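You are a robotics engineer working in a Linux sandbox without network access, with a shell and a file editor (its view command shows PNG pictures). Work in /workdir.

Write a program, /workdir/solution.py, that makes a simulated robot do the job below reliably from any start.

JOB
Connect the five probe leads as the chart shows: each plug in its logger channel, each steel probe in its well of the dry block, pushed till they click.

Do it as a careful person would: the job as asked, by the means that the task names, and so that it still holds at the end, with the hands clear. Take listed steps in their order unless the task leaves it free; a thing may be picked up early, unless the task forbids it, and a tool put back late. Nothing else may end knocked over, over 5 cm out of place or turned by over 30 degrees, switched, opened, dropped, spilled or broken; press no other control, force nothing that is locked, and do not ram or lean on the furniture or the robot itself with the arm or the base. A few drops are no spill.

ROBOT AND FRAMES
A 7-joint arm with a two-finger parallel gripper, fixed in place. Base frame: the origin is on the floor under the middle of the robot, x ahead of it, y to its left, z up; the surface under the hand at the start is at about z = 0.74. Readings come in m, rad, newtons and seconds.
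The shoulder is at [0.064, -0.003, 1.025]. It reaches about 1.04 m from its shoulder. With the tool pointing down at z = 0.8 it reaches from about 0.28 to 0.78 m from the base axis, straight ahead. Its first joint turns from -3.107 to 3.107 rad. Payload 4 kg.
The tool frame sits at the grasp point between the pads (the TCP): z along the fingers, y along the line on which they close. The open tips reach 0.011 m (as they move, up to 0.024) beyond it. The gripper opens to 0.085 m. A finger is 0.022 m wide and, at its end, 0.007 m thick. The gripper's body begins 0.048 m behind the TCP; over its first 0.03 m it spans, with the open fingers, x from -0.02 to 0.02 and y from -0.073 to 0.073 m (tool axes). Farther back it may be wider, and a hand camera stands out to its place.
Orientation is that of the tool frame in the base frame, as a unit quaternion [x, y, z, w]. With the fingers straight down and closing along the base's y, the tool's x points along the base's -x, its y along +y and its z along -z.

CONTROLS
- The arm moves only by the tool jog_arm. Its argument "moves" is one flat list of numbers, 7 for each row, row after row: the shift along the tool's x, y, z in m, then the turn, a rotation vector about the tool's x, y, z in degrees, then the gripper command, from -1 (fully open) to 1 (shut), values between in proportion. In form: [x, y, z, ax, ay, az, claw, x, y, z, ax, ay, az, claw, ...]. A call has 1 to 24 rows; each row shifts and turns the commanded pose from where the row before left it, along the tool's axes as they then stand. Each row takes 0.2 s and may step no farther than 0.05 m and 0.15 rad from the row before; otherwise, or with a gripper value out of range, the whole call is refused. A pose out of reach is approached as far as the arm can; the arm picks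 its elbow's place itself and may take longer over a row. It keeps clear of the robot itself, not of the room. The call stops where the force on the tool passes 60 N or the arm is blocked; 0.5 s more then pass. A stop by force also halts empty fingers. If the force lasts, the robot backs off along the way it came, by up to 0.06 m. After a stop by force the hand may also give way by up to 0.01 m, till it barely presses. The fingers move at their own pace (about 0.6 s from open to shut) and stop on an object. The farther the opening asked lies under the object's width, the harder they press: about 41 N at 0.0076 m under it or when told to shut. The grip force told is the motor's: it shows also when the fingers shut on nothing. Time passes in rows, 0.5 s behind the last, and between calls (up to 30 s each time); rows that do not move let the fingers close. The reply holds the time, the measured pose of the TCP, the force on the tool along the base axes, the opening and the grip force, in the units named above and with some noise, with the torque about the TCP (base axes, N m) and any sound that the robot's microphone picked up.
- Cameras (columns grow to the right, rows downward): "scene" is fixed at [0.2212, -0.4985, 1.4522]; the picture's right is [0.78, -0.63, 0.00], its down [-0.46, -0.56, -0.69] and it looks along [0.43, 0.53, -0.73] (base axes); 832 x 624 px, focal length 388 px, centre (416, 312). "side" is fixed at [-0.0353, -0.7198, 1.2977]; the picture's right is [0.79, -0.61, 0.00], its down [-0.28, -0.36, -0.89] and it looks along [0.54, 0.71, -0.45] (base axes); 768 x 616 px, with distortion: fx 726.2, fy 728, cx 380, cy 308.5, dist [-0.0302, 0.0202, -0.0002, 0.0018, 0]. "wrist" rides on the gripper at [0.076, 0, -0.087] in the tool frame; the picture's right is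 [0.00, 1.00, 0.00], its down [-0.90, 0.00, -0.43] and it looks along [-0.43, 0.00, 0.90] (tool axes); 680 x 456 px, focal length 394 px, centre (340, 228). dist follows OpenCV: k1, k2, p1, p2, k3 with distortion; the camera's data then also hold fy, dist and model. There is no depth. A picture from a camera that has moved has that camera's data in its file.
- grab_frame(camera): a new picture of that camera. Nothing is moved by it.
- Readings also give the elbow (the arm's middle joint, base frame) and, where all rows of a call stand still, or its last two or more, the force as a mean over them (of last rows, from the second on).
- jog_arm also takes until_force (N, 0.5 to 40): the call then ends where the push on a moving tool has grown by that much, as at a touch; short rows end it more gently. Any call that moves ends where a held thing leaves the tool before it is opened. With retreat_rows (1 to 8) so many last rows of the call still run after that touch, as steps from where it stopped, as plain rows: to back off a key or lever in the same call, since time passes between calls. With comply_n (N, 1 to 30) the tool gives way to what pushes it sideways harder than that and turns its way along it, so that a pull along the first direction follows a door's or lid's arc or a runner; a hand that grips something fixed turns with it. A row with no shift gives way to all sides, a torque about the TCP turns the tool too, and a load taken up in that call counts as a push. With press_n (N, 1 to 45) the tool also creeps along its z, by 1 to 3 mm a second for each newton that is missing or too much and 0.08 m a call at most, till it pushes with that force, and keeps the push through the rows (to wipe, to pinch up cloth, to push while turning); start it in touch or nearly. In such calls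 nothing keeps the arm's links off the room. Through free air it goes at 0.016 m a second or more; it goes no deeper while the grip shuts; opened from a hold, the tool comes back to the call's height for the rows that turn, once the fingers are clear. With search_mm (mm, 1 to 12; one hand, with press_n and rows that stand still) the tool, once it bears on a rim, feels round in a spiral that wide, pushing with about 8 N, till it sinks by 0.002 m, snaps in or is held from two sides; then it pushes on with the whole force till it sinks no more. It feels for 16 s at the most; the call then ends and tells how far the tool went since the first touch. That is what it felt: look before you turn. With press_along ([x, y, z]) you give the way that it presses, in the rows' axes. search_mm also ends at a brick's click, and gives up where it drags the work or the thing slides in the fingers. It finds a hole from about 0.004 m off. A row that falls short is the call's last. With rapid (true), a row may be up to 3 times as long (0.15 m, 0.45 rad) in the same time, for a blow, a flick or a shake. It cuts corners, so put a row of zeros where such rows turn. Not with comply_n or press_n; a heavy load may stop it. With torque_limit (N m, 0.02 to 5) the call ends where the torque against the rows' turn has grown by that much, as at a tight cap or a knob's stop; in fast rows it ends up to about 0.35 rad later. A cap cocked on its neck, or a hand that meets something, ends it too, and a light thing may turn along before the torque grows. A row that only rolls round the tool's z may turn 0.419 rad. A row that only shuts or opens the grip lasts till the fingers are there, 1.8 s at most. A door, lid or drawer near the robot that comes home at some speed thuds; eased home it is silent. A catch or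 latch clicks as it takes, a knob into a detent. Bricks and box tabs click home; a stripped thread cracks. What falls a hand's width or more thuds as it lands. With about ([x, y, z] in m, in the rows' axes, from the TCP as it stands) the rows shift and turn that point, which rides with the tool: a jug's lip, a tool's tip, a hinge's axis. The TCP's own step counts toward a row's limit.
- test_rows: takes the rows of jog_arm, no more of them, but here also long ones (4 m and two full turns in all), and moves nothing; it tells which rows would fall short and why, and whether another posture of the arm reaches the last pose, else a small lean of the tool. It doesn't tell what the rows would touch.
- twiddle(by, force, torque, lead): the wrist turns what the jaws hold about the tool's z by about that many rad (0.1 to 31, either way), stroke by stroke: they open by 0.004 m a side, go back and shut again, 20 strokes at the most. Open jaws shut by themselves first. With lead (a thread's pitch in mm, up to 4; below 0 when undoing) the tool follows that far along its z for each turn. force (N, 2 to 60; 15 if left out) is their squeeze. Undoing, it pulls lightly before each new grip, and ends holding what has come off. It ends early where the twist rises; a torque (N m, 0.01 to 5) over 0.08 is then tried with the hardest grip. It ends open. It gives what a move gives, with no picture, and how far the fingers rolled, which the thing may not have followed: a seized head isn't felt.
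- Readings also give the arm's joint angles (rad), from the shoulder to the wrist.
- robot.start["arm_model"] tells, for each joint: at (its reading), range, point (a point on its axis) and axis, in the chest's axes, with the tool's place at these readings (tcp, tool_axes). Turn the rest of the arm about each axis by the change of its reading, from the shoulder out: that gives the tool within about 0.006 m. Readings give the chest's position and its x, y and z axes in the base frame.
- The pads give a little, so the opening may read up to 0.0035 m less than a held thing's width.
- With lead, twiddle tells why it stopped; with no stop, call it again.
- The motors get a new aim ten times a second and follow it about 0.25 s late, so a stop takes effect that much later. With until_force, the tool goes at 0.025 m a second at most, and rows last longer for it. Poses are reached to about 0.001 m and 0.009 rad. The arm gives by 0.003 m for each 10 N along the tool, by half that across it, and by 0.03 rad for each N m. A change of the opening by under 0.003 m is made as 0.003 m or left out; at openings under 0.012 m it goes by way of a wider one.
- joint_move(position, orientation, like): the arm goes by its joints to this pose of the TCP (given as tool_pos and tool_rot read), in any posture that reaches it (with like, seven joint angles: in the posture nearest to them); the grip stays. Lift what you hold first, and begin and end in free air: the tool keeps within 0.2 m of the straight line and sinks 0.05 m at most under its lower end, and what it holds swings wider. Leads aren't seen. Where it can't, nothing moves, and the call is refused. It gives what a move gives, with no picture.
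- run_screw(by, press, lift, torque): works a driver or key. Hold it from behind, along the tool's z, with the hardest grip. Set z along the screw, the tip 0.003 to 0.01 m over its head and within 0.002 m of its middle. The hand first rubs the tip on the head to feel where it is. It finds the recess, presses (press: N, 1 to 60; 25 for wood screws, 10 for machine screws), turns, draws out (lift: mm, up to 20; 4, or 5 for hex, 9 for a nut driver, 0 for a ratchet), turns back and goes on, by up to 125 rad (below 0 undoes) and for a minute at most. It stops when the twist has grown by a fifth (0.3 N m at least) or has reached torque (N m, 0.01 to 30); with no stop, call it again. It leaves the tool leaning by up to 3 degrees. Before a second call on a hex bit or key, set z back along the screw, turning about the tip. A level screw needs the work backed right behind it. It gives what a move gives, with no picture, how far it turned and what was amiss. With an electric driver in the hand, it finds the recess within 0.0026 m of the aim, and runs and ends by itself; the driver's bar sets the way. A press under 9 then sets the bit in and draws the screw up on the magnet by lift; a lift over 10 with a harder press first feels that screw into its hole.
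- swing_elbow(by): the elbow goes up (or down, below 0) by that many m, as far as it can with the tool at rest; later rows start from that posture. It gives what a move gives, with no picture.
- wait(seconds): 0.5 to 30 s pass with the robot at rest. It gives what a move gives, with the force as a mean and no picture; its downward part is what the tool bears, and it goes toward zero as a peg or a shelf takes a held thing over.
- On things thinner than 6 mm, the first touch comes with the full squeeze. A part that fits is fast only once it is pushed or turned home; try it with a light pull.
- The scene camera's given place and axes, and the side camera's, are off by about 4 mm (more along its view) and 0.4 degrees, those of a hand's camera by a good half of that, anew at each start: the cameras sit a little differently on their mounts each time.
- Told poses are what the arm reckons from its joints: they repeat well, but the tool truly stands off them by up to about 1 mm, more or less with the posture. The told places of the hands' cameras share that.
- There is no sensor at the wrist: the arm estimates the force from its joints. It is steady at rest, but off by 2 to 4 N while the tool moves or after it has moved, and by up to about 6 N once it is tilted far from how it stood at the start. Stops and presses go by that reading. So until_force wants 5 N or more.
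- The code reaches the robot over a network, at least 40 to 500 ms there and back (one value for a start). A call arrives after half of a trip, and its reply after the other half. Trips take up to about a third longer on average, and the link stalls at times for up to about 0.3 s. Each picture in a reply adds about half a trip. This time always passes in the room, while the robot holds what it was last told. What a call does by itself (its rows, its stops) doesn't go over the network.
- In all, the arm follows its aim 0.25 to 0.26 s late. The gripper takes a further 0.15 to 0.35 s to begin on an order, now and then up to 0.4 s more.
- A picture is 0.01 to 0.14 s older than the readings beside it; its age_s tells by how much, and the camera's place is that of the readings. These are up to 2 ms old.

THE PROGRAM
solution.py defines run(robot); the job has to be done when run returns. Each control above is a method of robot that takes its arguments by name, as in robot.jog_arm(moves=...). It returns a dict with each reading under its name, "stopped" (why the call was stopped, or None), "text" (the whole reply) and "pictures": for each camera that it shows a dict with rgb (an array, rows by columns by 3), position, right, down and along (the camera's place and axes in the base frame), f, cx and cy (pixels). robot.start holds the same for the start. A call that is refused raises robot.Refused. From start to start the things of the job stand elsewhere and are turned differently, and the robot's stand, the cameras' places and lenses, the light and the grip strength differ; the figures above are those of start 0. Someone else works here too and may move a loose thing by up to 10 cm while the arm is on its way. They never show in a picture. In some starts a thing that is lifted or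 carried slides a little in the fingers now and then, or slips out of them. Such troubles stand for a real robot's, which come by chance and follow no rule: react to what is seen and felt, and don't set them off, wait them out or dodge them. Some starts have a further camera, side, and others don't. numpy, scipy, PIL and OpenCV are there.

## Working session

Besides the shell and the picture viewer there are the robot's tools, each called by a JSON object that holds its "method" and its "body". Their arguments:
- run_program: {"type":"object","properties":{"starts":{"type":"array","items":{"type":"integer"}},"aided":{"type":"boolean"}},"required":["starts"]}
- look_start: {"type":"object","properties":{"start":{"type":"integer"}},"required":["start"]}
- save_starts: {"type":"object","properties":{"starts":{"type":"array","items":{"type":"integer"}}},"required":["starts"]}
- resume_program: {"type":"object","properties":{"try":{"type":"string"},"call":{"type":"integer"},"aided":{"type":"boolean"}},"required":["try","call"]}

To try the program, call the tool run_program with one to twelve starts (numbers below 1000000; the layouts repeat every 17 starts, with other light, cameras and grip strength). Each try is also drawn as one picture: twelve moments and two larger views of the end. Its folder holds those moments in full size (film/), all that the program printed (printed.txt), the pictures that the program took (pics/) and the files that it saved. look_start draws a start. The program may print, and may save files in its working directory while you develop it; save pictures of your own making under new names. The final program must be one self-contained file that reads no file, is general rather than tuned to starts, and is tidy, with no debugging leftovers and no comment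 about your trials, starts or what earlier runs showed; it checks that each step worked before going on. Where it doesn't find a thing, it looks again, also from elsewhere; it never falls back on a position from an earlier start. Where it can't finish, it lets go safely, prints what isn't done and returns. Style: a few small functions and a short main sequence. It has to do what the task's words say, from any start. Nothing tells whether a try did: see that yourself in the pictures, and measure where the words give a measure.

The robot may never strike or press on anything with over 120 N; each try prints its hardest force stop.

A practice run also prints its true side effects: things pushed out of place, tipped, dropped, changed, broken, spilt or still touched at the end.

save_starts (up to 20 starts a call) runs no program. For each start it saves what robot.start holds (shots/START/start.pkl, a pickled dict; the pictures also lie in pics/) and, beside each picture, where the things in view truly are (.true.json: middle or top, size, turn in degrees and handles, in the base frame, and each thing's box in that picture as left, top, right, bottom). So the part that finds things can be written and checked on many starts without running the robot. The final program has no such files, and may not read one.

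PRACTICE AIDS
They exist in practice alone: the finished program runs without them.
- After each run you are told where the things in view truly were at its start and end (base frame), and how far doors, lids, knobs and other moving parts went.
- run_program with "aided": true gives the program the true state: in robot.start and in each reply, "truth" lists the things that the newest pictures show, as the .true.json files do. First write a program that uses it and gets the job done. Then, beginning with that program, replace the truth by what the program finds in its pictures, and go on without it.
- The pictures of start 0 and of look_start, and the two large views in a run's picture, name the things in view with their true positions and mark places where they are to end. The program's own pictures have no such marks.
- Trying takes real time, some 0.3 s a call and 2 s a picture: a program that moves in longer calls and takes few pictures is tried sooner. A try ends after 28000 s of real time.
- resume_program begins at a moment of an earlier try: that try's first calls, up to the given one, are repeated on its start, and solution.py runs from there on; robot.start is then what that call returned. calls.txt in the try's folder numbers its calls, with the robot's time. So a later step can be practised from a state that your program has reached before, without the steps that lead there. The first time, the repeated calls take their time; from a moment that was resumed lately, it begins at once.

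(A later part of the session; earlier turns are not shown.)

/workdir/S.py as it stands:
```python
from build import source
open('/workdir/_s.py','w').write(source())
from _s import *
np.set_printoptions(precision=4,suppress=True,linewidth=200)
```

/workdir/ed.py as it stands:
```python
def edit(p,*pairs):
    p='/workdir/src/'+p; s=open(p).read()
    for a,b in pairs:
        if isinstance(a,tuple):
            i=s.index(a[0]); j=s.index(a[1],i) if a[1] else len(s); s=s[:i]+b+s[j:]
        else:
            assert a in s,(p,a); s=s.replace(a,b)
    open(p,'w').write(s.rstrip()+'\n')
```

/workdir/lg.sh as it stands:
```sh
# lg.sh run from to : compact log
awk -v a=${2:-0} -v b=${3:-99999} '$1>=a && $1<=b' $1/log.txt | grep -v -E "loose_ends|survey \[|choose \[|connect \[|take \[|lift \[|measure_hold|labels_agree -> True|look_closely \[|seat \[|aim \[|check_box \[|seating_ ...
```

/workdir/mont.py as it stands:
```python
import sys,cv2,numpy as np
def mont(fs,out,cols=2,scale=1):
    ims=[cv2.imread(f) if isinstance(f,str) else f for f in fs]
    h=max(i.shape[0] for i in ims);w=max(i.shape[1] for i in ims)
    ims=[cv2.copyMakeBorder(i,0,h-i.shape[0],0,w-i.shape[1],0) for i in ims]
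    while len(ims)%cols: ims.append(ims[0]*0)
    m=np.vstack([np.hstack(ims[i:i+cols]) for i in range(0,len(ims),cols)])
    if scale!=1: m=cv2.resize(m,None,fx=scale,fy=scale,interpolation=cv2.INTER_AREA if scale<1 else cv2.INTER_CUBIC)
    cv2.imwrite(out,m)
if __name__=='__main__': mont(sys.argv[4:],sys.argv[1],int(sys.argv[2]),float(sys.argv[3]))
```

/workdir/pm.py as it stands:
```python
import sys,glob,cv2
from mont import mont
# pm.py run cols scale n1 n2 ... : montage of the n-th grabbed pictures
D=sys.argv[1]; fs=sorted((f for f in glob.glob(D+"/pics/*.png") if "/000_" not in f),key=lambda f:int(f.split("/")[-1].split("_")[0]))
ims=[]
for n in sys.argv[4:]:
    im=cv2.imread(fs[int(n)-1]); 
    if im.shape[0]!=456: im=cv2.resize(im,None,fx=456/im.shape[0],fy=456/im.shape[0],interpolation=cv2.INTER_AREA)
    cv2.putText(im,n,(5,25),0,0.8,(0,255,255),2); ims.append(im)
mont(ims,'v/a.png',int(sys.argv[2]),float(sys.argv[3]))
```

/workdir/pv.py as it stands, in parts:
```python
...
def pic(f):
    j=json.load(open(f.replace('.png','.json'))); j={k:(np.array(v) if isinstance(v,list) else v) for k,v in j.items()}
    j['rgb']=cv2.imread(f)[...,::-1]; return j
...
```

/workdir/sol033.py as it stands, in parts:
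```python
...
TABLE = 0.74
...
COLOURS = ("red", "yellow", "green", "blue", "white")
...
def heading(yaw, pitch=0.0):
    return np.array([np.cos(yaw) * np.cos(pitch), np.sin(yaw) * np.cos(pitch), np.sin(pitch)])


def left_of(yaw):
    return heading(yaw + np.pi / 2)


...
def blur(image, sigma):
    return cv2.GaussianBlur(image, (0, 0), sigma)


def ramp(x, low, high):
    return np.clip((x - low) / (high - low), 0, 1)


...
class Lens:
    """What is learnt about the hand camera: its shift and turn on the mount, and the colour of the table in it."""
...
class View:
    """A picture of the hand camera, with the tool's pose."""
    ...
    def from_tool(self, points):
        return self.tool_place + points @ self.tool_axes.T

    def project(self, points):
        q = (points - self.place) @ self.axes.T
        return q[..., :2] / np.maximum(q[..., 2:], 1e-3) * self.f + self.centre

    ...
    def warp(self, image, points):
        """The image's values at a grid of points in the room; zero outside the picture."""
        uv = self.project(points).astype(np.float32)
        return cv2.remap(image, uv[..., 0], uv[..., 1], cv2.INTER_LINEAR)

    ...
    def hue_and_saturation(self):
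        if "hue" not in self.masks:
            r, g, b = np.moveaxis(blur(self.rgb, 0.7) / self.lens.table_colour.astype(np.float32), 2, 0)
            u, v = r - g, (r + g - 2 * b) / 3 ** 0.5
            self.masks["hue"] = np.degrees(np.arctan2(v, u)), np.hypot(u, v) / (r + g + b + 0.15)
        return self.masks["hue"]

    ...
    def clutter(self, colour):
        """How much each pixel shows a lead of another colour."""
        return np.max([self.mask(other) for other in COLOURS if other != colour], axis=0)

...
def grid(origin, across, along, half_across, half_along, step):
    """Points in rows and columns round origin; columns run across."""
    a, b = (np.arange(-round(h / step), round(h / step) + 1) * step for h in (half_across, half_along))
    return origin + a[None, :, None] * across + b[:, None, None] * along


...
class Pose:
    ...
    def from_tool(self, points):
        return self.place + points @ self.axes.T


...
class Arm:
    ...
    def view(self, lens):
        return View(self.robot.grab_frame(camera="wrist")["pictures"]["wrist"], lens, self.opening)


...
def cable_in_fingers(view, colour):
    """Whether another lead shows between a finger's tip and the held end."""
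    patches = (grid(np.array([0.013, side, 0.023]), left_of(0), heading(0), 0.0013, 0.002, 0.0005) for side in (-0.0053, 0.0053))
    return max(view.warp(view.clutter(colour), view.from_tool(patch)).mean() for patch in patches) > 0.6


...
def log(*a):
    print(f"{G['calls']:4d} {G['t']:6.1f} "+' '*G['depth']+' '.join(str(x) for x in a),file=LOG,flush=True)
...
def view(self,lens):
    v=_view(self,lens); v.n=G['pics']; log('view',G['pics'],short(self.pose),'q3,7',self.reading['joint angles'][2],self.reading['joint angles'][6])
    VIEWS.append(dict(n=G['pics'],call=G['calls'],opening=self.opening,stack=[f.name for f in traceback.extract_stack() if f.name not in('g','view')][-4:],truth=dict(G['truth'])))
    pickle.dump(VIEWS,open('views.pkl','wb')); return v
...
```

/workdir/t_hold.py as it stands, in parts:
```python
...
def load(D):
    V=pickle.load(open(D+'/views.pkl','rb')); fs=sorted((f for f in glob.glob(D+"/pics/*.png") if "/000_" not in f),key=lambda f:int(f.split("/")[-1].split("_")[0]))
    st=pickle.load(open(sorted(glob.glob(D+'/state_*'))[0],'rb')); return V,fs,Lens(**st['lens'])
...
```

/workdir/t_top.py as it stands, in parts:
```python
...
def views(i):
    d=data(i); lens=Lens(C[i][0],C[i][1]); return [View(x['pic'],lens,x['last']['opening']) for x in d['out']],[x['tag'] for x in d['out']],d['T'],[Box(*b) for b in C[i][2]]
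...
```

View /workdir/v/b.png

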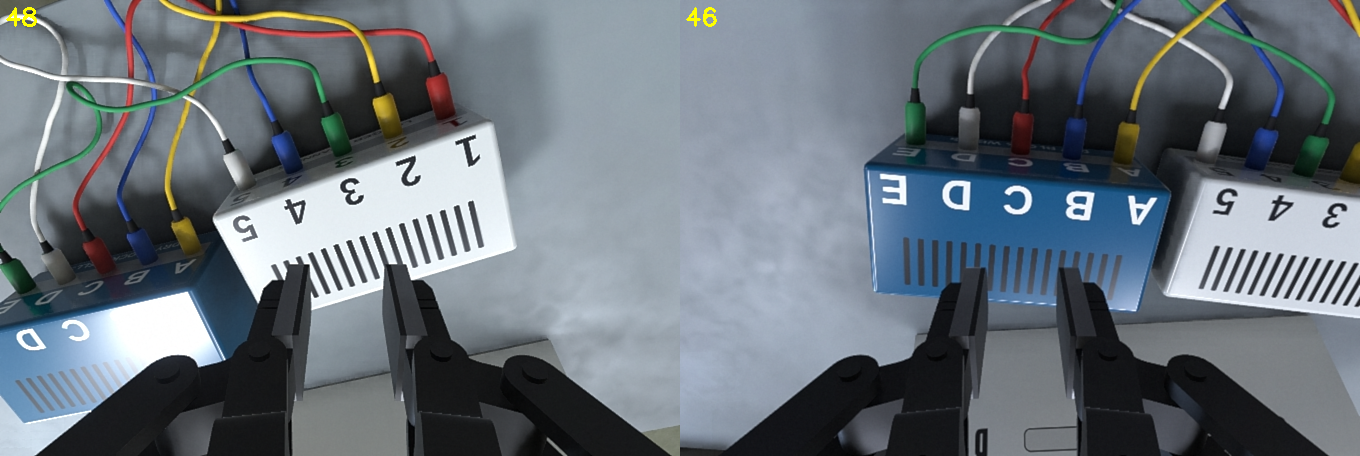

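```bash
cd /workdir; python3 pm.py runs/033_start50 3 0.7 24 25 26 27 28 36 37 38 39; cat src/g_hold.py src/b_view.py
```

```text
# ---------------------------------------------------------------- an end in the fingers

@dataclass
class Hold:
    """An end in the fingers: the front of its barrel in the tool frame, and the tool's tilt at which it lies level."""
    colour: str
    kind: str
    front: np.ndarray
    tilt: float

    def pose_for(self, tip, yaw, tilt, roll=0.0):
        """The tool's pose that puts the pin's tip at that place."""
        pose = Pose(np.zeros(3), yaw, tilt, roll)
        return replace(pose, place=tip - pose.from_tool(self.point(PIN_LENGTH[self.kind], 0)))

    def point(self, ahead, out, turn=0.0):
        """In the tool frame: ahead of the barrel's front, and out from its axis at that turn from the top."""
        forward, left, up = Pose(np.zeros(3), 0, self.tilt).axes
        ahead, out, turn = (np.asarray(x)[..., None] for x in (ahead, out, turn))
        return self.front + ahead * forward + out * (np.cos(turn) * up + np.sin(turn) * left)


def long_pin_edges(view, hold):
    """How clearly two edges, a pin's width apart, show where only a probe's pin reaches."""
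    points = view.from_tool(hold.point(np.arange(0.015, 0.031, 0.0005)[:, None], np.arange(-13, 14) * PIN_RADIUS / 10, np.pi / 2))
    light = view.warp(np.log(view.rgb + 60), points)
    edges = np.clip(np.linalg.norm(np.median(light[:, 4:] - light[:, :-4], axis=0), axis=1), 0.001, 0.15)
    return np.sqrt(edges[:4].max() * edges[-4:].max())


def cable_in_fingers(view, colour):
    """Whether another lead shows between a finger's tip and the held end."""
    patches = (grid(np.array([0.013, side, 0.023]), left_of(0), heading(0), 0.0013, 0.002, 0.0005) for side in (-0.0053, 0.0053))
    return max(view.warp(view.clutter(colour), view.from_tool(patch)).mean() for patch in patches) > 0.6


def unrolled(view, hold, image, aheads, radius):
    """The image along the top of the held end: a row for each of aheads."""
    return view.warp(image, view.from_tool(hold.point(aheads[:, None], radius, np.linspace(-0.85, 0.85, 15))))


def measure_hold(view, hold):
    """The hold as the picture shows it, from the two edges of the black boot and the front of the barrel."""
    step = 0.00025
    aheads = np.arange(-0.012, 0.012, step)
    light = np.log(view.rgb.max(axis=2) + 10)
    rear, neck = (np.gradient(blur(unrolled(view, hold, light, aheads + ahead, radius), 1.2).mean(axis=1))
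                  for ahead, radius in RIMS[:2])
    boot = np.argmax(cv2.dilate(neck, np.ones((13, 1))).ravel() - rear)
    near = np.abs(np.arange(len(aheads)) - boot) <= 7
    tint = view.grey if hold.colour == "white" else view.mask(hold.colour) * np.ptp(view.rgb, axis=2)
    fall, change = (np.gradient(blur(unrolled(view, hold, image, aheads + RIMS[2][0], RIMS[2][1]), 1.2), axis=0)
                    for image in (tint, view.rgb))
    nose = np.abs(np.arange(len(aheads)) - np.median(fall, axis=1).argmin()) <= 5
    edges = [peak(-rear * near), peak(neck * near), peak(np.median(np.linalg.norm(change, axis=2), axis=1) * nose)]
    rims = np.array(RIMS).T
    rows = view.project(view.from_tool(hold.point(rims[0] + aheads[0] + np.array(edges) * step, rims[1])))[:, 1]

    def changed(x):
        turned = replace(hold, tilt=hold.tilt + x[2])
        return replace(turned, front=hold.front + hold.point(-GRIP_BEHIND, 0) - turned.point(-GRIP_BEHIND, 0) + [x[0], 0, x[1]])

    def misses(x):
        return np.r_[(view.project(view.from_tool(changed(x).point(*rims)))[:, 1] - rows) / 0.5, x / [0.002, 0.001, 0.1]]

    return changed(least_squares(misses, np.zeros(3), x_scale=0.001).x)
# ---------------------------------------------------------------- pictures

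@dataclass
class Lens:
    """What is learnt about the hand camera: its shift and turn on the mount, and the colour of the table in it."""
    mount: np.ndarray
    table_colour: np.ndarray


class View:
    """A picture of the hand camera, with the tool's pose."""
    HUES = {"red": (30, 18), "yellow": (76, 14), "green": (168, 25), "blue": (256, 11)}

    def __init__(self, picture, lens, opening):
        self.rgb = picture["rgb"].astype(np.float32)
        self.grey = self.rgb.mean(axis=2)
        self.f, self.centre = picture["f"], np.array([picture["cx"], picture["cy"]]) - 0.5
        told = np.array([picture["right"], picture["down"], picture["along"]])
        self.tool_axes = Rotation.from_matrix(told.T @ CAMERA_AXES).as_matrix()
        self.tool_place = picture["position"] - self.tool_axes @ CAMERA_PLACE
        self.opening = opening
        self.use(lens)
        self.clear_of_fingers = cv2.erode(self.clear_of([]), np.ones((7, 7)))

    def use(self, lens):
        self.lens, self.masks = lens, {}
        self.place = self.from_tool(CAMERA_PLACE + lens.mount[:3])
        self.axes = Rotation.from_rotvec(lens.mount[3:]).as_matrix() @ CAMERA_AXES @ self.tool_axes.T
        return self

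    def from_tool(self, points):
        return self.tool_place + points @ self.tool_axes.T

    def project(self, points):
        q = (points - self.place) @ self.axes.T
        return q[..., :2] / np.maximum(q[..., 2:], 1e-3) * self.f + self.centre

    def ray(self, uv):
        xy = (np.asarray(uv, float) - self.centre) / self.f
        return np.concatenate([xy, np.ones_like(xy[..., :1])], axis=-1) @ self.axes

    def on_level(self, uv, z):
        ray = self.ray(uv)
        return self.place + ray * (z - self.place[2]) / np.minimum(ray[..., 2:], -1e-3)

    def pixels_per_metre(self, point):
        return self.f / ((point - self.place) @ self.axes[2])

    def contains(self, uv, margin=0):
        return np.all((uv >= margin) & (uv <= np.array(self.grey.shape[::-1]) - 1 - margin), axis=-1)

    def warp(self, image, points):
        """The image's values at a grid of points in the room; zero outside the picture."""
        uv = self.project(points).astype(np.float32)
        return cv2.remap(image, uv[..., 0], uv[..., 1], cv2.INTER_LINEAR)

    def clear_of(self, solids):
        """1 where the picture shows neither the fingers nor one of the solids (each given by its corners)."""
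        clear = np.ones(self.grey.shape, np.uint8)
        for corners in [*self.from_tool(hand_parts(self.opening)[:8].reshape(-1, 8, 3)), *solids]:
            ahead = np.linspace(corners[:, None], corners, 12).reshape(-1, 3)
            ahead = ahead[(ahead - self.place) @ self.axes[2] > 0.01]
            if len(ahead):
                cv2.fillConvexPoly(clear, cv2.convexHull(np.int32(self.project(ahead))), 0)
        return cv2.erode(clear, np.ones((7, 7)))

    def hue_and_saturation(self):
        if "hue" not in self.masks:
            r, g, b = np.moveaxis(blur(self.rgb, 0.7) / self.lens.table_colour.astype(np.float32), 2, 0)
            u, v = r - g, (r + g - 2 * b) / 3 ** 0.5
            self.masks["hue"] = np.degrees(np.arctan2(v, u)), np.hypot(u, v) / (r + g + b + 0.15)
        return self.masks["hue"]

    def mask(self, colour):
        """How much each pixel shows that colour, from 0 to 1. White is what stands out narrow, bright and pale."""
        if colour not in self.masks:
            hue, saturation = self.hue_and_saturation()
            if colour == "white":
                size = int(0.026 * self.f / (self.place[2] - TABLE)) * 2 + 1
                ground = np.float32(cv2.medianBlur(np.uint8(self.grey), size))
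                bright = ramp(blur(self.grey, 0.7), 1.05 * ground + 5, np.minimum(1.4 * ground, 215 + ground / 6) + 7)
                self.masks[colour] = bright * ramp(saturation, 0.14, 0.09)
            else:
                middle, width = self.HUES[colour]
                off = np.abs((hue - middle + 180) % 360 - 180)
                self.masks[colour] = ramp(saturation, 0.06, 0.22) * ramp(off, width + 5, width - 5)
        return self.masks[colour]

    def clutter(self, colour):
        """How much each pixel shows a lead of another colour."""
        return np.max([self.mask(other) for other in COLOURS if other != colour], axis=0)

    def table_likeness(self):
        if "table" not in self.masks:
            ratios = blur(self.rgb, 1.5) / self.lens.table_colour.astype(np.float32)
            self.masks["table"] = ramp(self.hue_and_saturation()[1], 0.09, 0.04) * ramp(ratios.mean(axis=2), 0.45, 0.75)
        return self.masks["table"]


def table_colour(views):
    """The typical colour of the greyish, well lit pixels."""
    rgb = np.vstack([blur(v.rgb, 2)[:270:4, ::4].reshape(-1, 3) for v in views])
    grey = rgb.mean(axis=1)
    return np.median(rgb[(grey > 75) & (grey < 190) & (np.ptp(rgb, axis=1) < 0.35 * grey)], axis=0)


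def grid(origin, across, along, half_across, half_along, step):
    """Points in rows and columns round origin; columns run across."""
    a, b = (np.arange(-round(h / step), round(h / step) + 1) * step for h in (half_across, half_along))
    return origin + a[None, :, None] * across + b[:, None, None] * along
```

View /workdir/v/a.png

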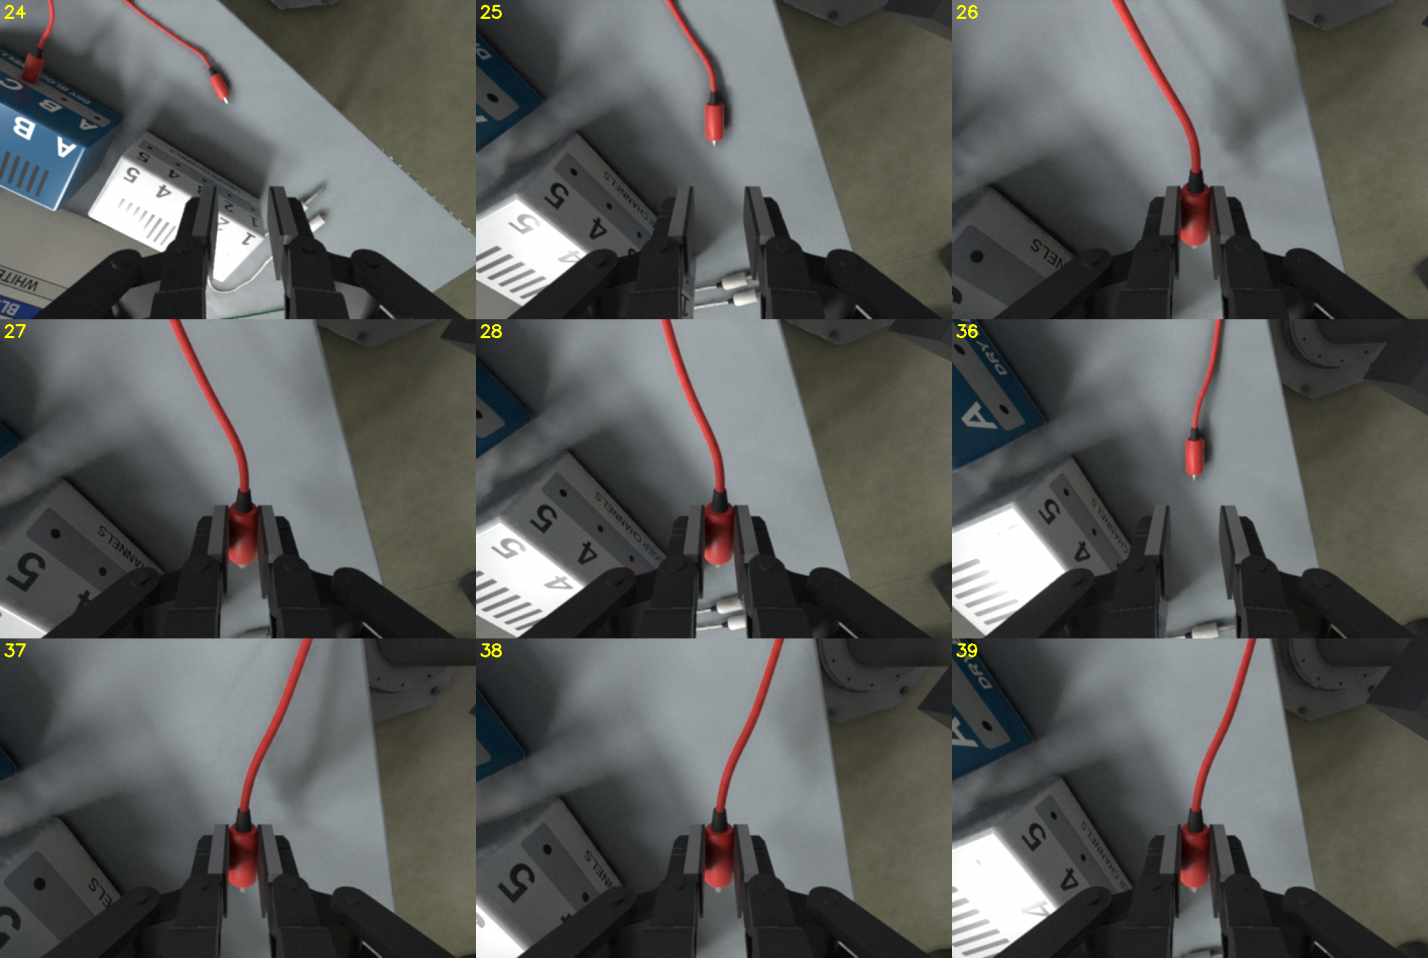

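```bash
cd /workdir; cat t_pinch2.py; cat pv.py; cat > t_pinch3.py <<'E'
from pv import *
import sys
class V2(View):
    def mask(self,colour):
        if colour=='white' and colour not in self.masks:
            hue,saturation=self.hue_and_saturation()
            size = int(0.026 * self.f / (self.place[2] - TABLE)) * 2 + 1
            g=np.where(self.clear_of_fingers,self.grey,np.median(self.grey[self.clear_of_fingers>0]))
            ground = np.float32(cv2.medianBlur(np.uint8(g), size))
            bright = ramp(blur(self.grey, 0.7), 1.05 * ground + 5, np.minimum(1.4 * ground, 215 + ground / 6) + 7)
            self.masks[colour] = bright * ramp(saturation, 0.14, 0.09)
        return View.mask(self,colour)
def stat(view,colour):
    patches = [grid(np.array([0.013, side, 0.023]), left_of(0), heading(0), 0.0013, 0.002, 0.0005) for side in (-0.0053, 0.0053)]
    return [max(view.warp(view.mask(o), view.from_tool(p)).mean() for p in patches) if o!=colour else 0 for o in COLOURS]
import re
for D in sys.argv[1:]:
    V=pickle.load(open(D+'/views.pkl','rb')); fs=sorted((f for f in glob.glob(D+'/pics/*.png') if '/000_' not in f),key=lambda f:int(f.split('/')[-1].split('_')[0]))
    st=sorted(glob.glob(D+'/state_*.pkl'))
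    if not st: continue
    lens=Lens(**pickle.load(open(st[0],'rb'))['lens']); col={}; c=None
    for l in open(D+'/log.txt'):
        m=re.search(r'take -> G\(E\((\w+)',l)
        if m: c=m.group(1)
        m=re.search(r' view (\d+) ',l)
        if m: col[int(m.group(1))]=c
    L=[v for v in V if 'lift' in v['stack']]
    for i in range(0,len(L)-2,3):
        out=[]
        for K in (View,V2):
            s=np.array([stat(K(pic(fs[v['n']-1]),lens,v['opening']),col[v['n']]) for v in L[i:i+3]])
            out.append((round(float(s.max(1).min()),2),COLOURS[s.sum(0).argmax()]))
        if max(o[0] for o in out)>0.2: print(D[5:],L[i]['n'],col[L[i]['n']],out,flush=True)
E
timeout 560 python3 t_pinch3.py runs/033_start* runs/027_start23
```

```text
from S import *
import pickle
from mont import mont
data=pickle.load(open('pinch.pkl','rb'))
def score(d,cols):
    m=np.max([d['m'][c] for c in cols if c!=d['col']]+[0*d['m']['red']],axis=0)
    return max(m[20:29,19:25].mean(),m[20:29,40:46].mean())
for cols in (COLOURS[:4],COLOURS[4:]):
    s=sorted(((score(d,cols),d['D'],d['n']) for d in data),reverse=True); print([(round(float(a),2),b,c) for a,b,c in s[:14]])
top=sorted(data,key=lambda d:-score(d,COLOURS[:4]))[:8]+sorted(data,key=lambda d:-score(d,COLOURS[4:]))[:8]
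ims=[]
for d in top:
    im=cv2.resize(np.uint8(d['rgb'][::-1,:,::-1]),None,fx=4,fy=4,interpolation=cv2.INTER_CUBIC)
    for a in(19,40): cv2.rectangle(im,(a*4,20*4),(a*4+24,29*4),(255,0,255),1)
    cv2.putText(im,f"{d['D']} {d['n']}",(2,15),0,0.5,(0,255,255),1); ims.append(im)
mont(ims,'v/a.png',4,1)
from S import *
import json,glob,pickle
def pic(f):
    j=json.load(open(f.replace('.png','.json'))); j={k:(np.array(v) if isinstance(v,list) else v) for k,v in j.items()}
    j['rgb']=cv2.imread(f)[...,::-1]; return j
def wrist(D): return sorted(glob.glob(D+'/pics/*wrist.png'))
def tri(obs):
    A=np.zeros((3,3));b=np.zeros(3)
    for v,uv in obs:
        r=unit(v.ray(uv)); M=np.eye(3)-np.outer(r,r); A+=M; b+=M@v.place
    return np.linalg.solve(A,b)
033_start43 44 yellow [(0.05, 'white'), (0.51, 'white')]
033_start43 67 red [(0.04, 'white'), (0.44, 'white')]
033_start44 19 red [(0.22, 'white'), (0.0, 'white')]
033_start47 62 red [(0.0, 'white'), (0.52, 'white')]
033_start47 85 blue [(0.05, 'white'), (0.37, 'white')]
033_start48 31 blue [(0.52, 'white'), (0.36, 'white')]
033_start50 26 red [(0.63, 'white'), (0.74, 'white')]
033_start50 37 red [(0.62, 'white'), (0.8, 'white')]
033_start50 48 red [(0.61, 'white'), (0.61, 'white')]
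033_start50 59 red [(0.51, 'white'), (0.39, 'white')]
033_start50 64 red [(0.16, 'white'), (0.72, 'white')]
033_start50 69 red [(0.53, 'white'), (0.76, 'white')]
033_start57 39 red [(0.49, 'white'), (0.86, 'white')]
033_start57 62 yellow [(0.0, 'white'), (0.22, 'white')]
```

```bash
cd /workdir; cat > t_pinch4.py <<'E'
from pv import *
from mont import mont
ims=[]
for D,n in [('033_start50',26),('033_start50',27),('033_start50',37),('033_start50',38),('033_start57',39),('033_start48',31),('033_start48',32),('033_start47',62)]:
    D='runs/'+D
    V=pickle.load(open(D+'/views.pkl','rb')); fs=sorted((f for f in glob.glob(D+'/pics/*.png') if '/000_' not in f),key=lambda f:int(f.split('/')[-1].split('_')[0]))
    lens=Lens(**pickle.load(open(sorted(glob.glob(D+'/state_*.pkl'))[0],'rb'))['lens'])
    v=View(pic(fs[n-1]),lens,0.0143)
    for src in (v.rgb[...,::-1],np.dstack([v.mask('white')*255]*3)):
        im=cv2.resize(np.uint8(src[200:320,290:400]),None,fx=3,fy=3,interpolation=cv2.INTER_CUBIC)
        for side in(-0.0053,0.0053):
            p=v.project(v.from_tool(grid(np.array([0.013, side, 0.023]), left_of(0), heading(0), 0.0013, 0.002, 0.0005))).reshape(-1,2)
            a,b=np.int32((p.min(0)-[290,200]+.5)*3),np.int32((p.max(0)-[290,200]+.5)*3); cv2.rectangle(im,tuple(map(int,a)),tuple(map(int,b)),(255,0,255),1)
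        ims.append(im)
mont(ims,'v/a.png',4,1)
E
python3 t_pinch4.py
```

```text
(no output)
```

View /workdir/v/a.png

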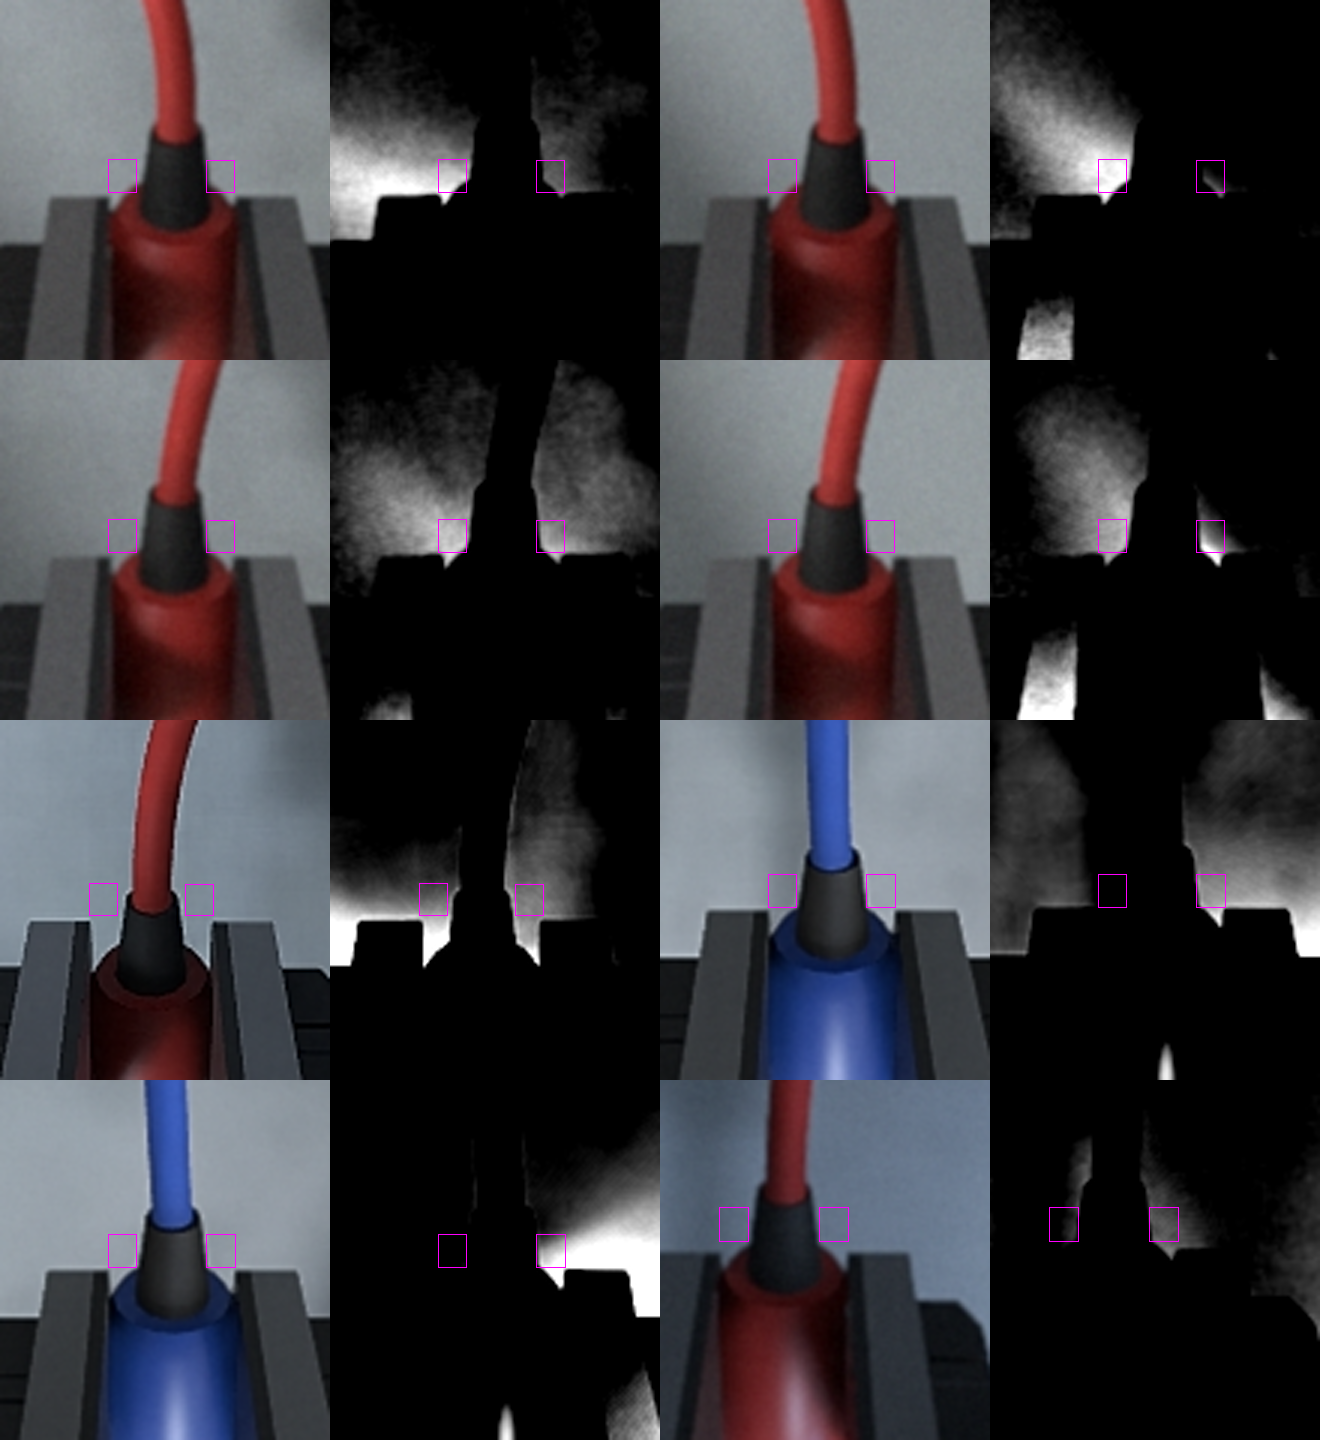

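```bash
cd /workdir; cat > e_13.py <<'E'
from ed import edit
edit('g_hold.py',
(('    patches = (grid(np.array([0.013','def unrolled'),'''    strip = view.from_tool(grid(np.array([0.013, 0, 0.023]), left_of(0), heading(0), 0.02, 0.002, 0.0005))
    light = np.log(view.warp(view.rgb, strip) + 10)
    other = view.warp(view.clutter(colour), strip) * (np.abs(light - np.median(light, axis=(0, 1))).max(axis=2) > 0.15)
    return max(other[:, 27:33].mean(), other[:, 48:54].mean()) > 0.6


'''))
E
python3 e_13.py; cat > t_pinch3.py <<'E'
from pv import *
import sys,re
def stat(view,colour):
    strip = view.from_tool(grid(np.array([0.013, 0, 0.023]), left_of(0), heading(0), 0.02, 0.002, 0.0005))
    light = np.log(view.warp(view.rgb, strip) + 10); c=view.warp(view.clutter(colour), strip)
    other = c * (np.abs(light - np.median(light, axis=(0, 1))).max(axis=2) > 0.15)
    return [max(o[:, 27:33].mean(), o[:, 48:54].mean()) for o in (c,other)]
for D in sys.argv[1:]:
    V=pickle.load(open(D+'/views.pkl','rb')); fs=sorted((f for f in glob.glob(D+'/pics/*.png') if '/000_' not in f),key=lambda f:int(f.split('/')[-1].split('_')[0]))
    st=sorted(glob.glob(D+'/state_*.pkl'))
    if not st: continue
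    lens=Lens(**pickle.load(open(st[0],'rb'))['lens']); col={}; c=None
    for l in open(D+'/log.txt'):
        m=re.search(r'take -> G\(E\((\w+)',l)
        if m: c=m.group(1)
        m=re.search(r' view (\d+) ',l)
        if m: col[int(m.group(1))]=c
    L=[v for v in V if 'lift' in v['stack']]
    for i in range(0,len(L)-2,3):
        s=np.array([stat(View(pic(fs[v['n']-1]),lens,v['opening']),col[v['n']]) for v in L[i:i+3]])
        if s.min(0).max()>0.2: print(D[5:],L[i]['n'],col[L[i]['n']],s.T.round(2).tolist(),flush=True)
E
timeout 560 python3 t_pinch3.py runs/027_start23 runs/033_start* runs/031_start* runs/028* runs/030*
```

```text
033_start44 19 red [[0.47999998927116394, 0.2199999988079071, 0.49000000953674316], [0.47999998927116394, 0.0, 0.0]]
033_start48 31 blue [[0.5400000214576721, 0.6299999952316284, 1.0], [0.0, 0.0, 0.0]]
033_start50 26 red [[0.6600000262260437, 0.8600000143051147, 0.6399999856948853], [0.009999999776482582, 0.05000000074505806, 0.6299999952316284]]
033_start50 37 red [[0.7099999785423279, 0.6299999952316284, 0.800000011920929], [0.0, 0.3799999952316284, 0.800000011920929]]
033_start50 48 red [[0.7400000095367432, 0.6299999952316284, 0.6499999761581421], [0.009999999776482582, 0.30000001192092896, 0.6399999856948853]]
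033_start50 59 red [[0.6200000047683716, 0.6200000047683716, 0.5199999809265137], [0.009999999776482582, 0.1899999976158142, 0.5199999809265137]]
033_start50 69 red [[0.7400000095367432, 0.7900000214576721, 0.550000011920929], [0.0, 0.0, 0.0]]
033_start57 39 red [[0.47999998927116394, 0.8600000143051147, 0.9300000071525574], [0.0, 0.0, 0.0]]
031_start31 163 red [[0.4300000071525574, 0.47999998927116394, 0.9599999785423279], [0.0, 0.009999999776482582, 0.009999999776482582]]
031_start34 22 red [[0.4699999988079071, 0.25, 0.41999998688697815], [0.46000000834465027, 0.009999999776482582, 0.1899999976158142]]
031_start34 107 blue [[0.38999998569488525, 0.20999999344348907, 0.4399999976158142], [0.0, 0.0, 0.0]]
031_start42 73 blue [[0.8999999761581421, 0.8899999856948853, 0.5600000023841858], [0.009999999776482582, 0.5, 0.17000000178813934]]
028_start23 26 red [[0.3700000047683716, 0.5299999713897705, 0.6100000143051147], [0.05000000074505806, 0.5299999713897705, 0.6100000143051147]]
```

```bash
cd /workdir; grep -n -E "take -> G\(E\(white|lift ->| view " runs/027_start23/log.txt | grep -A5 "take -> G(E(white" | cut -c1-130; python3 - <<'E'
import pickle
d=pickle.load(open('/workdir/pinch.pkl','rb'))
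import numpy as np
def score(d,cols):
    m=np.max([d['m'][c] for c in cols if c!=d['col']]+[0*d['m']['red']],axis=0)
    return max(m[20:29,19:25].mean(),m[20:29,40:46].mean())
print(sorted(((round(float(score(x,('red','yellow','green','blue'))),2),x['D'],x['n'],x['col']) for x in d),reverse=True)[:10])
E
```

```text
400: 336  661.0  take -> G(E(white [0.2321 0.4425] y3.96 q1969) P([0.2373 0.4482 0.7669] y-2.32 t0.14 r-0.00) direct=True c0.00)
402: 339  663.7   view 77 P([0.2372 0.4486 0.7974] y-2.32 t0.14 r-0.00) q3,7 0.044 -0.265
404: 341  665.6   view 78 P([0.237  0.448  0.8272] y-2.32 t0.14 r-0.00) q3,7 0.044 -0.272
406: 343  667.9   view 79 P([0.2373 0.4482 0.8666] y-2.32 t0.14 r-0.00) q3,7 0.044 -0.283
409: 343  667.9  lift -> H(white probe [-0.0197  0.      0.0229] t0.142)
415: 350  687.0    view 81 P([0.477  0.0668 0.9165] y-5.64 t0.14 r-0.00) q3,7 0.81 -2.129
--
468: 396  780.3  take -> G(E(white [0.2972 0.2833] y1.73 q2028) P([0.3016 0.2713 0.7667] y-4.55 t0.14 r-0.00) direct=True c6.20)
471: 397  781.8  lift -> H(white plug [-0.0245  0.      0.0234] t0.142)
477: 400  786.3    view 92 P([0.4151 0.2382 0.9167] y-5.49 t0.14 r0.00) q3,7 0.773 -2.475
479: 402  788.7    view 93 P([0.3984 0.235  0.9176] y-5.49 t0.14 r0.00) q3,7 0.785 -2.505
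481: 404  790.5    view 94 P([0.4113 0.2202 0.9157] y-5.49 t0.14 r0.00) q3,7 0.778 -2.44
490: 415  829.6  view 95 P([0.4206 0.3301 0.9889] y0.34 t0.00 r-0.00) q3,7 -0.541 2.51
[(1.0, '027_start23', 93, 'white'), (1.0, '027_start23', 92, 'white'), (0.95, '027_start23', 94, 'white'), (0.36, '024_start25', 62, 'green'), (0.0, '027_start30', 103, 'green'), (0.0, '027_start30', 102, 'green'), (0.0, '027_start30', 101, 'green'), (0.0, '027_start30', 83, 'white'), (0.0, '027_start30', 82, 'white'), (0.0, '027_start30', 81, 'white')]
```

```bash
cd /workdir; python3 - <<'E'
from pv import *
D='runs/027_start23'
fs=sorted((f for f in glob.glob(D+'/pics/*.png') if '/000_' not in f),key=lambda f:int(f.split('/')[-1].split('_')[0]))
lens=Lens(**pickle.load(open(sorted(glob.glob(D+'/state_*.pkl'))[0],'rb'))['lens'])
for n in (77,78,79,92,93,94): print(n,cable_in_fingers(View(pic(fs[n-1]),lens,0.0143),'white'))
E
W=190 bash lg.sh runs/033_start46 130 176 | cut -c1-190 | grep -v " \. \["
```

```text
77 False
78 False
79 False
92 True
93 True
94 True
 132 277.5 view 34 P([0.5124 0.2477 0.9898] y0.10 t-0.00 r-0.01) q3,7 -0.267 2.632
 136 284.2 view 35 P([0.7303 0.1455 1.0487] y-0.19 t0.14 r0.06) q3,7 -0.194 2.688
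 138 286.0 view 36 P([0.5816 0.0433 1.0503] y-0.34 t0.00 r0.00) q3,7 -0.171 2.658
 140 288.9 view 37 P([0.3347 0.2469 1.0509] y0.31 t0.00 r-0.00) q3,7 -0.48 2.621
 142 291.7 view 38 P([0.1253 0.481 1.0509] y1.01 t-0.00 r0.00) q3,7 -0.693 2.463
 144 293.8 view 39 P([0.2303 0.6319 1.0494] y0.89 t0.05 r0.03) q3,7 -0.565 2.608
 144 293.8 OPT yellow [(11.5, 0, 1499), (10.2, 0, 1130)]
 144 293.8 OPT green [(1.3, 1, 2224), (3.0, 1, 1415)]
 144 293.8 OPT blue [(0.0, 1, 1957), (7.4, 0, 646)]
 144 293.8 OPT white [(0.0, 1, 1340), (3.0, 0, 1024)]
 144 293.8 choose -> [G(E(white [0.274 0.6414] y3.58 q1341) P([0.281 0.6446 0.7663] y-2.70 t0.14 r0.00) direct=True c0.00) [0.257 0.6774 0.747 ]]
 149 313.4 view 40 P([0.2802 0.644 0.876 ] y-2.70 t0.12 r-0.03) q3,7 -0.159 -0.787
 149 313.4 look_closely -> G(E(white [0.2718 0.6389] y3.57 q1629) P([0.2788 0.6422 0.7663] y-2.71 t0.14 r0.00) direct=True c0.00)
 153 321.6 take -> G(E(white [0.2718 0.6389] y3.57 q1629) P([0.2783 0.6416 0.7659] y-2.71 t0.14 r0.00) direct=True c0.00)
 155 323.4 view 41 P([0.2791 0.6417 0.7957] y-2.71 t0.14 r0.00) q3,7 -0.147 -0.798
 157 325.2 view 42 P([0.2786 0.6417 0.8263] y-2.71 t0.14 r0.00) q3,7 -0.147 -0.799
 159 327.7 view 43 P([0.2781 0.6414 0.8658] y-2.71 t0.13 r-0.02) q3,7 -0.15 -0.803
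 159 327.7 long_pin_edges -> 0.15
 159 327.7 long_pin_edges -> 0.15
 159 327.7 long_pin_edges -> 0.15
 159 327.7 lift -> H(white probe [-0.0192 -0. 0.0218] t0.139)
 159 327.7 landing_spot -> [ 0.6616 -0.0076 0.74 ]
 159 327.7 carry_hanging [ [0.257 0.6774 0.747 ] [ 0.6616 -0.0076 0.74 ] P([0.4818 0.1897 0.9159] y-5.48 t0.14 r0.00)]
 167 372.7 scene 44 seat
 168 372.7 view 45 P([0.4817 0.1909 0.9168] y-5.48 t0.14 r0.00) q3,7 0.14 -2.592
 168 372.7 aim -> [0.5388 0.2206 0.782 ]
 171 377.6 view 46 P([0.4869 0.1659 0.8008] y-5.48 t0.14 r0.00) q3,7 0.07 -2.454
 171 377.6 !! line_up the white probe has slid too far in the fingers
 171 377.6 !! seat the white probe has slid too far in the fingers
 171 377.6 set_down [ G(E(white [0.2718 0.6389] y3.57 q1629) P([0.2783 0.6416 0.7659] y-2.71 t0.14 r0.00) direct=True c0.00) [ 0.6616 -0.0076 0.74 ]]
 171 377.6 landing_spot -> [0.4919 0.1338 0.74 ]
 174 390.5 set_down -> [0.4919 0.1338 0.74 ]
 174 390.5 !! connect the white probe has slid too far in the fingers
```

```bash
cd /workdir; python3 - <<'E'
import re,glob,numpy as np
vals={'plug':[],'probe':[]}
for f in sorted(glob.glob('runs/03[13]_*/log.txt')):
    buf=[];direct=True
    for l in open(f):
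        m=re.search(r'take -> .*direct=(\w+)',l)
        if m: direct=m.group(1)=='True'; buf=[]
        m=re.search(r'long_pin_edges -> (\S+)',l)
        if m: buf.append(float(m.group(1)))
        m=re.search(r'lift -> H\((\w+) (\w+)',l)
        if m and direct and buf: vals[m.group(2)].append((round(float(np.exp(np.mean(np.log(buf)))),3),f[5:-8],m.group(1),l.split()[0]))
print(len(vals['plug']),sorted(vals['plug'])[::-1][:8]); print(len(vals['probe']),sorted(vals['probe'])[:8])
E
cat t_seat.py; python3 t_seat.py runs/033_start4[3-8] | cut -c1-150 | head -70
```

```text
115 [(0.045, '031_start37', 'red', '101'), (0.043, '031_start42', 'blue', '315'), (0.035, '033_start57', 'blue', '531'), (0.033, '033_start50', 'yellow', '376'), (0.028, '031_start39', 'yellow', '103'), (0.027, '033_start49', 'yellow', '317'), (0.026, '033_start45', 'blue', '102'), (0.026, '031_start35', 'yellow', '103')]
116 [(0.076, '031_start41', 'red', '152'), (0.089, '031_start35', 'white', '251'), (0.102, '031_start31', 'white', '517'), (0.102, '033_start53', 'blue', '461'), (0.116, '031_start32', 'green', '367'), (0.12, '033_start57', 'green', '344'), (0.121, '033_start48', 'white', '380'), (0.122, '033_start44', 'white', '169')]
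import sys,re,numpy as np
np.set_printoptions(precision=1,suppress=True,linewidth=200)
for D in sys.argv[1:]:
    rows=[];cur=None;out={'0.0400':[],'0.0100':[]}
    for l in open(D+'/log.txt'):
        if 'push_home [' in l: cur=[]
        m=re.search(r'enter \[.*\) (0.0\d+)\]',l)
        if m: L=m.group(1)
        m=re.search(r'\. \[(.*?)\] F \[(.*?)\]',l)
        if m and cur is not None: cur.append(np.r_[np.array(m.group(1).split(),float),np.array(m.group(2).split(),float),'snap' in l])
        if 'push_home ->' in l and cur:
            c=np.array(cur); cur=None; e=c[-1]; k=np.argmax(c[:,6])
            out[L].append([e[1]+e[4]/3,e[2]+e[5]/3,c[k,0],-c[:,3].min()])
    for L,o in out.items():
        o=np.array(o)
        if len(o): print(D[-11:],'probe' if L=='0.0400' else 'plug ','y',o[:,0],'z',o[:,1],'snap',o[:,2],'F',o[:,3].round())
033_start43 probe y [-0.7 -0.3 -0.3  0.3 -0. ] z [-2.1 -3.4 -2.1 -2.7 -1.2] snap [3.  5.7 1.6 2.6 0.9] F [16. 18. 12. 15. 15.]
033_start43 plug  y [ 0.5 -0.  -0.5  0.  -0.2] z [-1.5 -0.4 -1.3 -0.8 -1.2] snap [1.1 1.7 0.3 1.2 2.2] F [10. 12.  9. 13. 12.]
033_start44 probe y [ 0.7 -0.4 -0.2  0.6 -0.5] z [-1.7 -1.9 -0.4 -0.9 -1.2] snap [2.1 1.7 1.4 0.6 1.9] F [19. 10. 10. 14. 17.]
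033_start44 plug  y [-2.   0.4 -0.5  0.5 -0.1] z [-0.4 -2.5 -1.5 -3.2 -0.4] snap [1.1 3.1 0.6 4.  0.2] F [ 8. 11. 10.  9.  9.]
033_start45 probe y [-0.3 -1.3 -1.1 -0.9 -0. ] z [-1.2 -3.1 -2.4 -1.1 -2.7] snap [-0.   2.8  0.2  1.5  2.4] F [14. 18. 14. 14. 18.]
033_start45 plug  y [-0.8 -0.4 -0.8 -0.5 -0.2] z [-0.2 -1.2 -1.6 -0.8 -1.9] snap [ 1.4  1.6  0.1 -0.1  2.8] F [11. 12. 13. 10. 14.]
033_start46 probe y [-1.2 -1.7 -0.9 -1.5 -1. ] z [-2.6 -3.7 -1.2 -2.4 -1.2] snap [4.4 4.2 1.7 0.6 2.1] F [20. 16. 10. 12. 13.]
033_start46 plug  y [-1.3 -0.9 -0.8 -0.4 -0.6] z [-0.4 -1.3 -0.  -0.9 -1.3] snap [1.4 2.2 1.7 1.4 1.6] F [ 9. 13.  9. 10. 13.]
033_start47 probe y [ 0.4 -1.5 -0.8 -0.5 -0.8] z [-0.9 -1.4 -1.7 -2.3 -1.4] snap [1.8 2.1 3.  2.5 2.5] F [11. 18. 18. 14. 10.]
033_start47 plug  y [-0.4 -0.4 -0.2 -0.2 -1. ] z [-0.9 -0.6 -2.  -3.1 -1.3] snap [1.9 2.1 1.9 1.7 2.5] F [10.  9.  9. 11. 10.]
033_start48 probe y [ 0.1 -1.2 -1.1 -1.2 -1.1] z [-0.5 -1.  -1.6 -1.4 -0.8] snap [3.8 1.  4.2 3.4 3.5] F [17. 16. 15. 16. 15.]
033_start48 plug  y [-0.5 -0.2 -0.9 -0.9  0.3] z [-1.   0.   0.1 -0.9  0.2] snap [2.3 2.2 2.1 2.3 2. ] F [11. 12. 11.  9. 11.]
```

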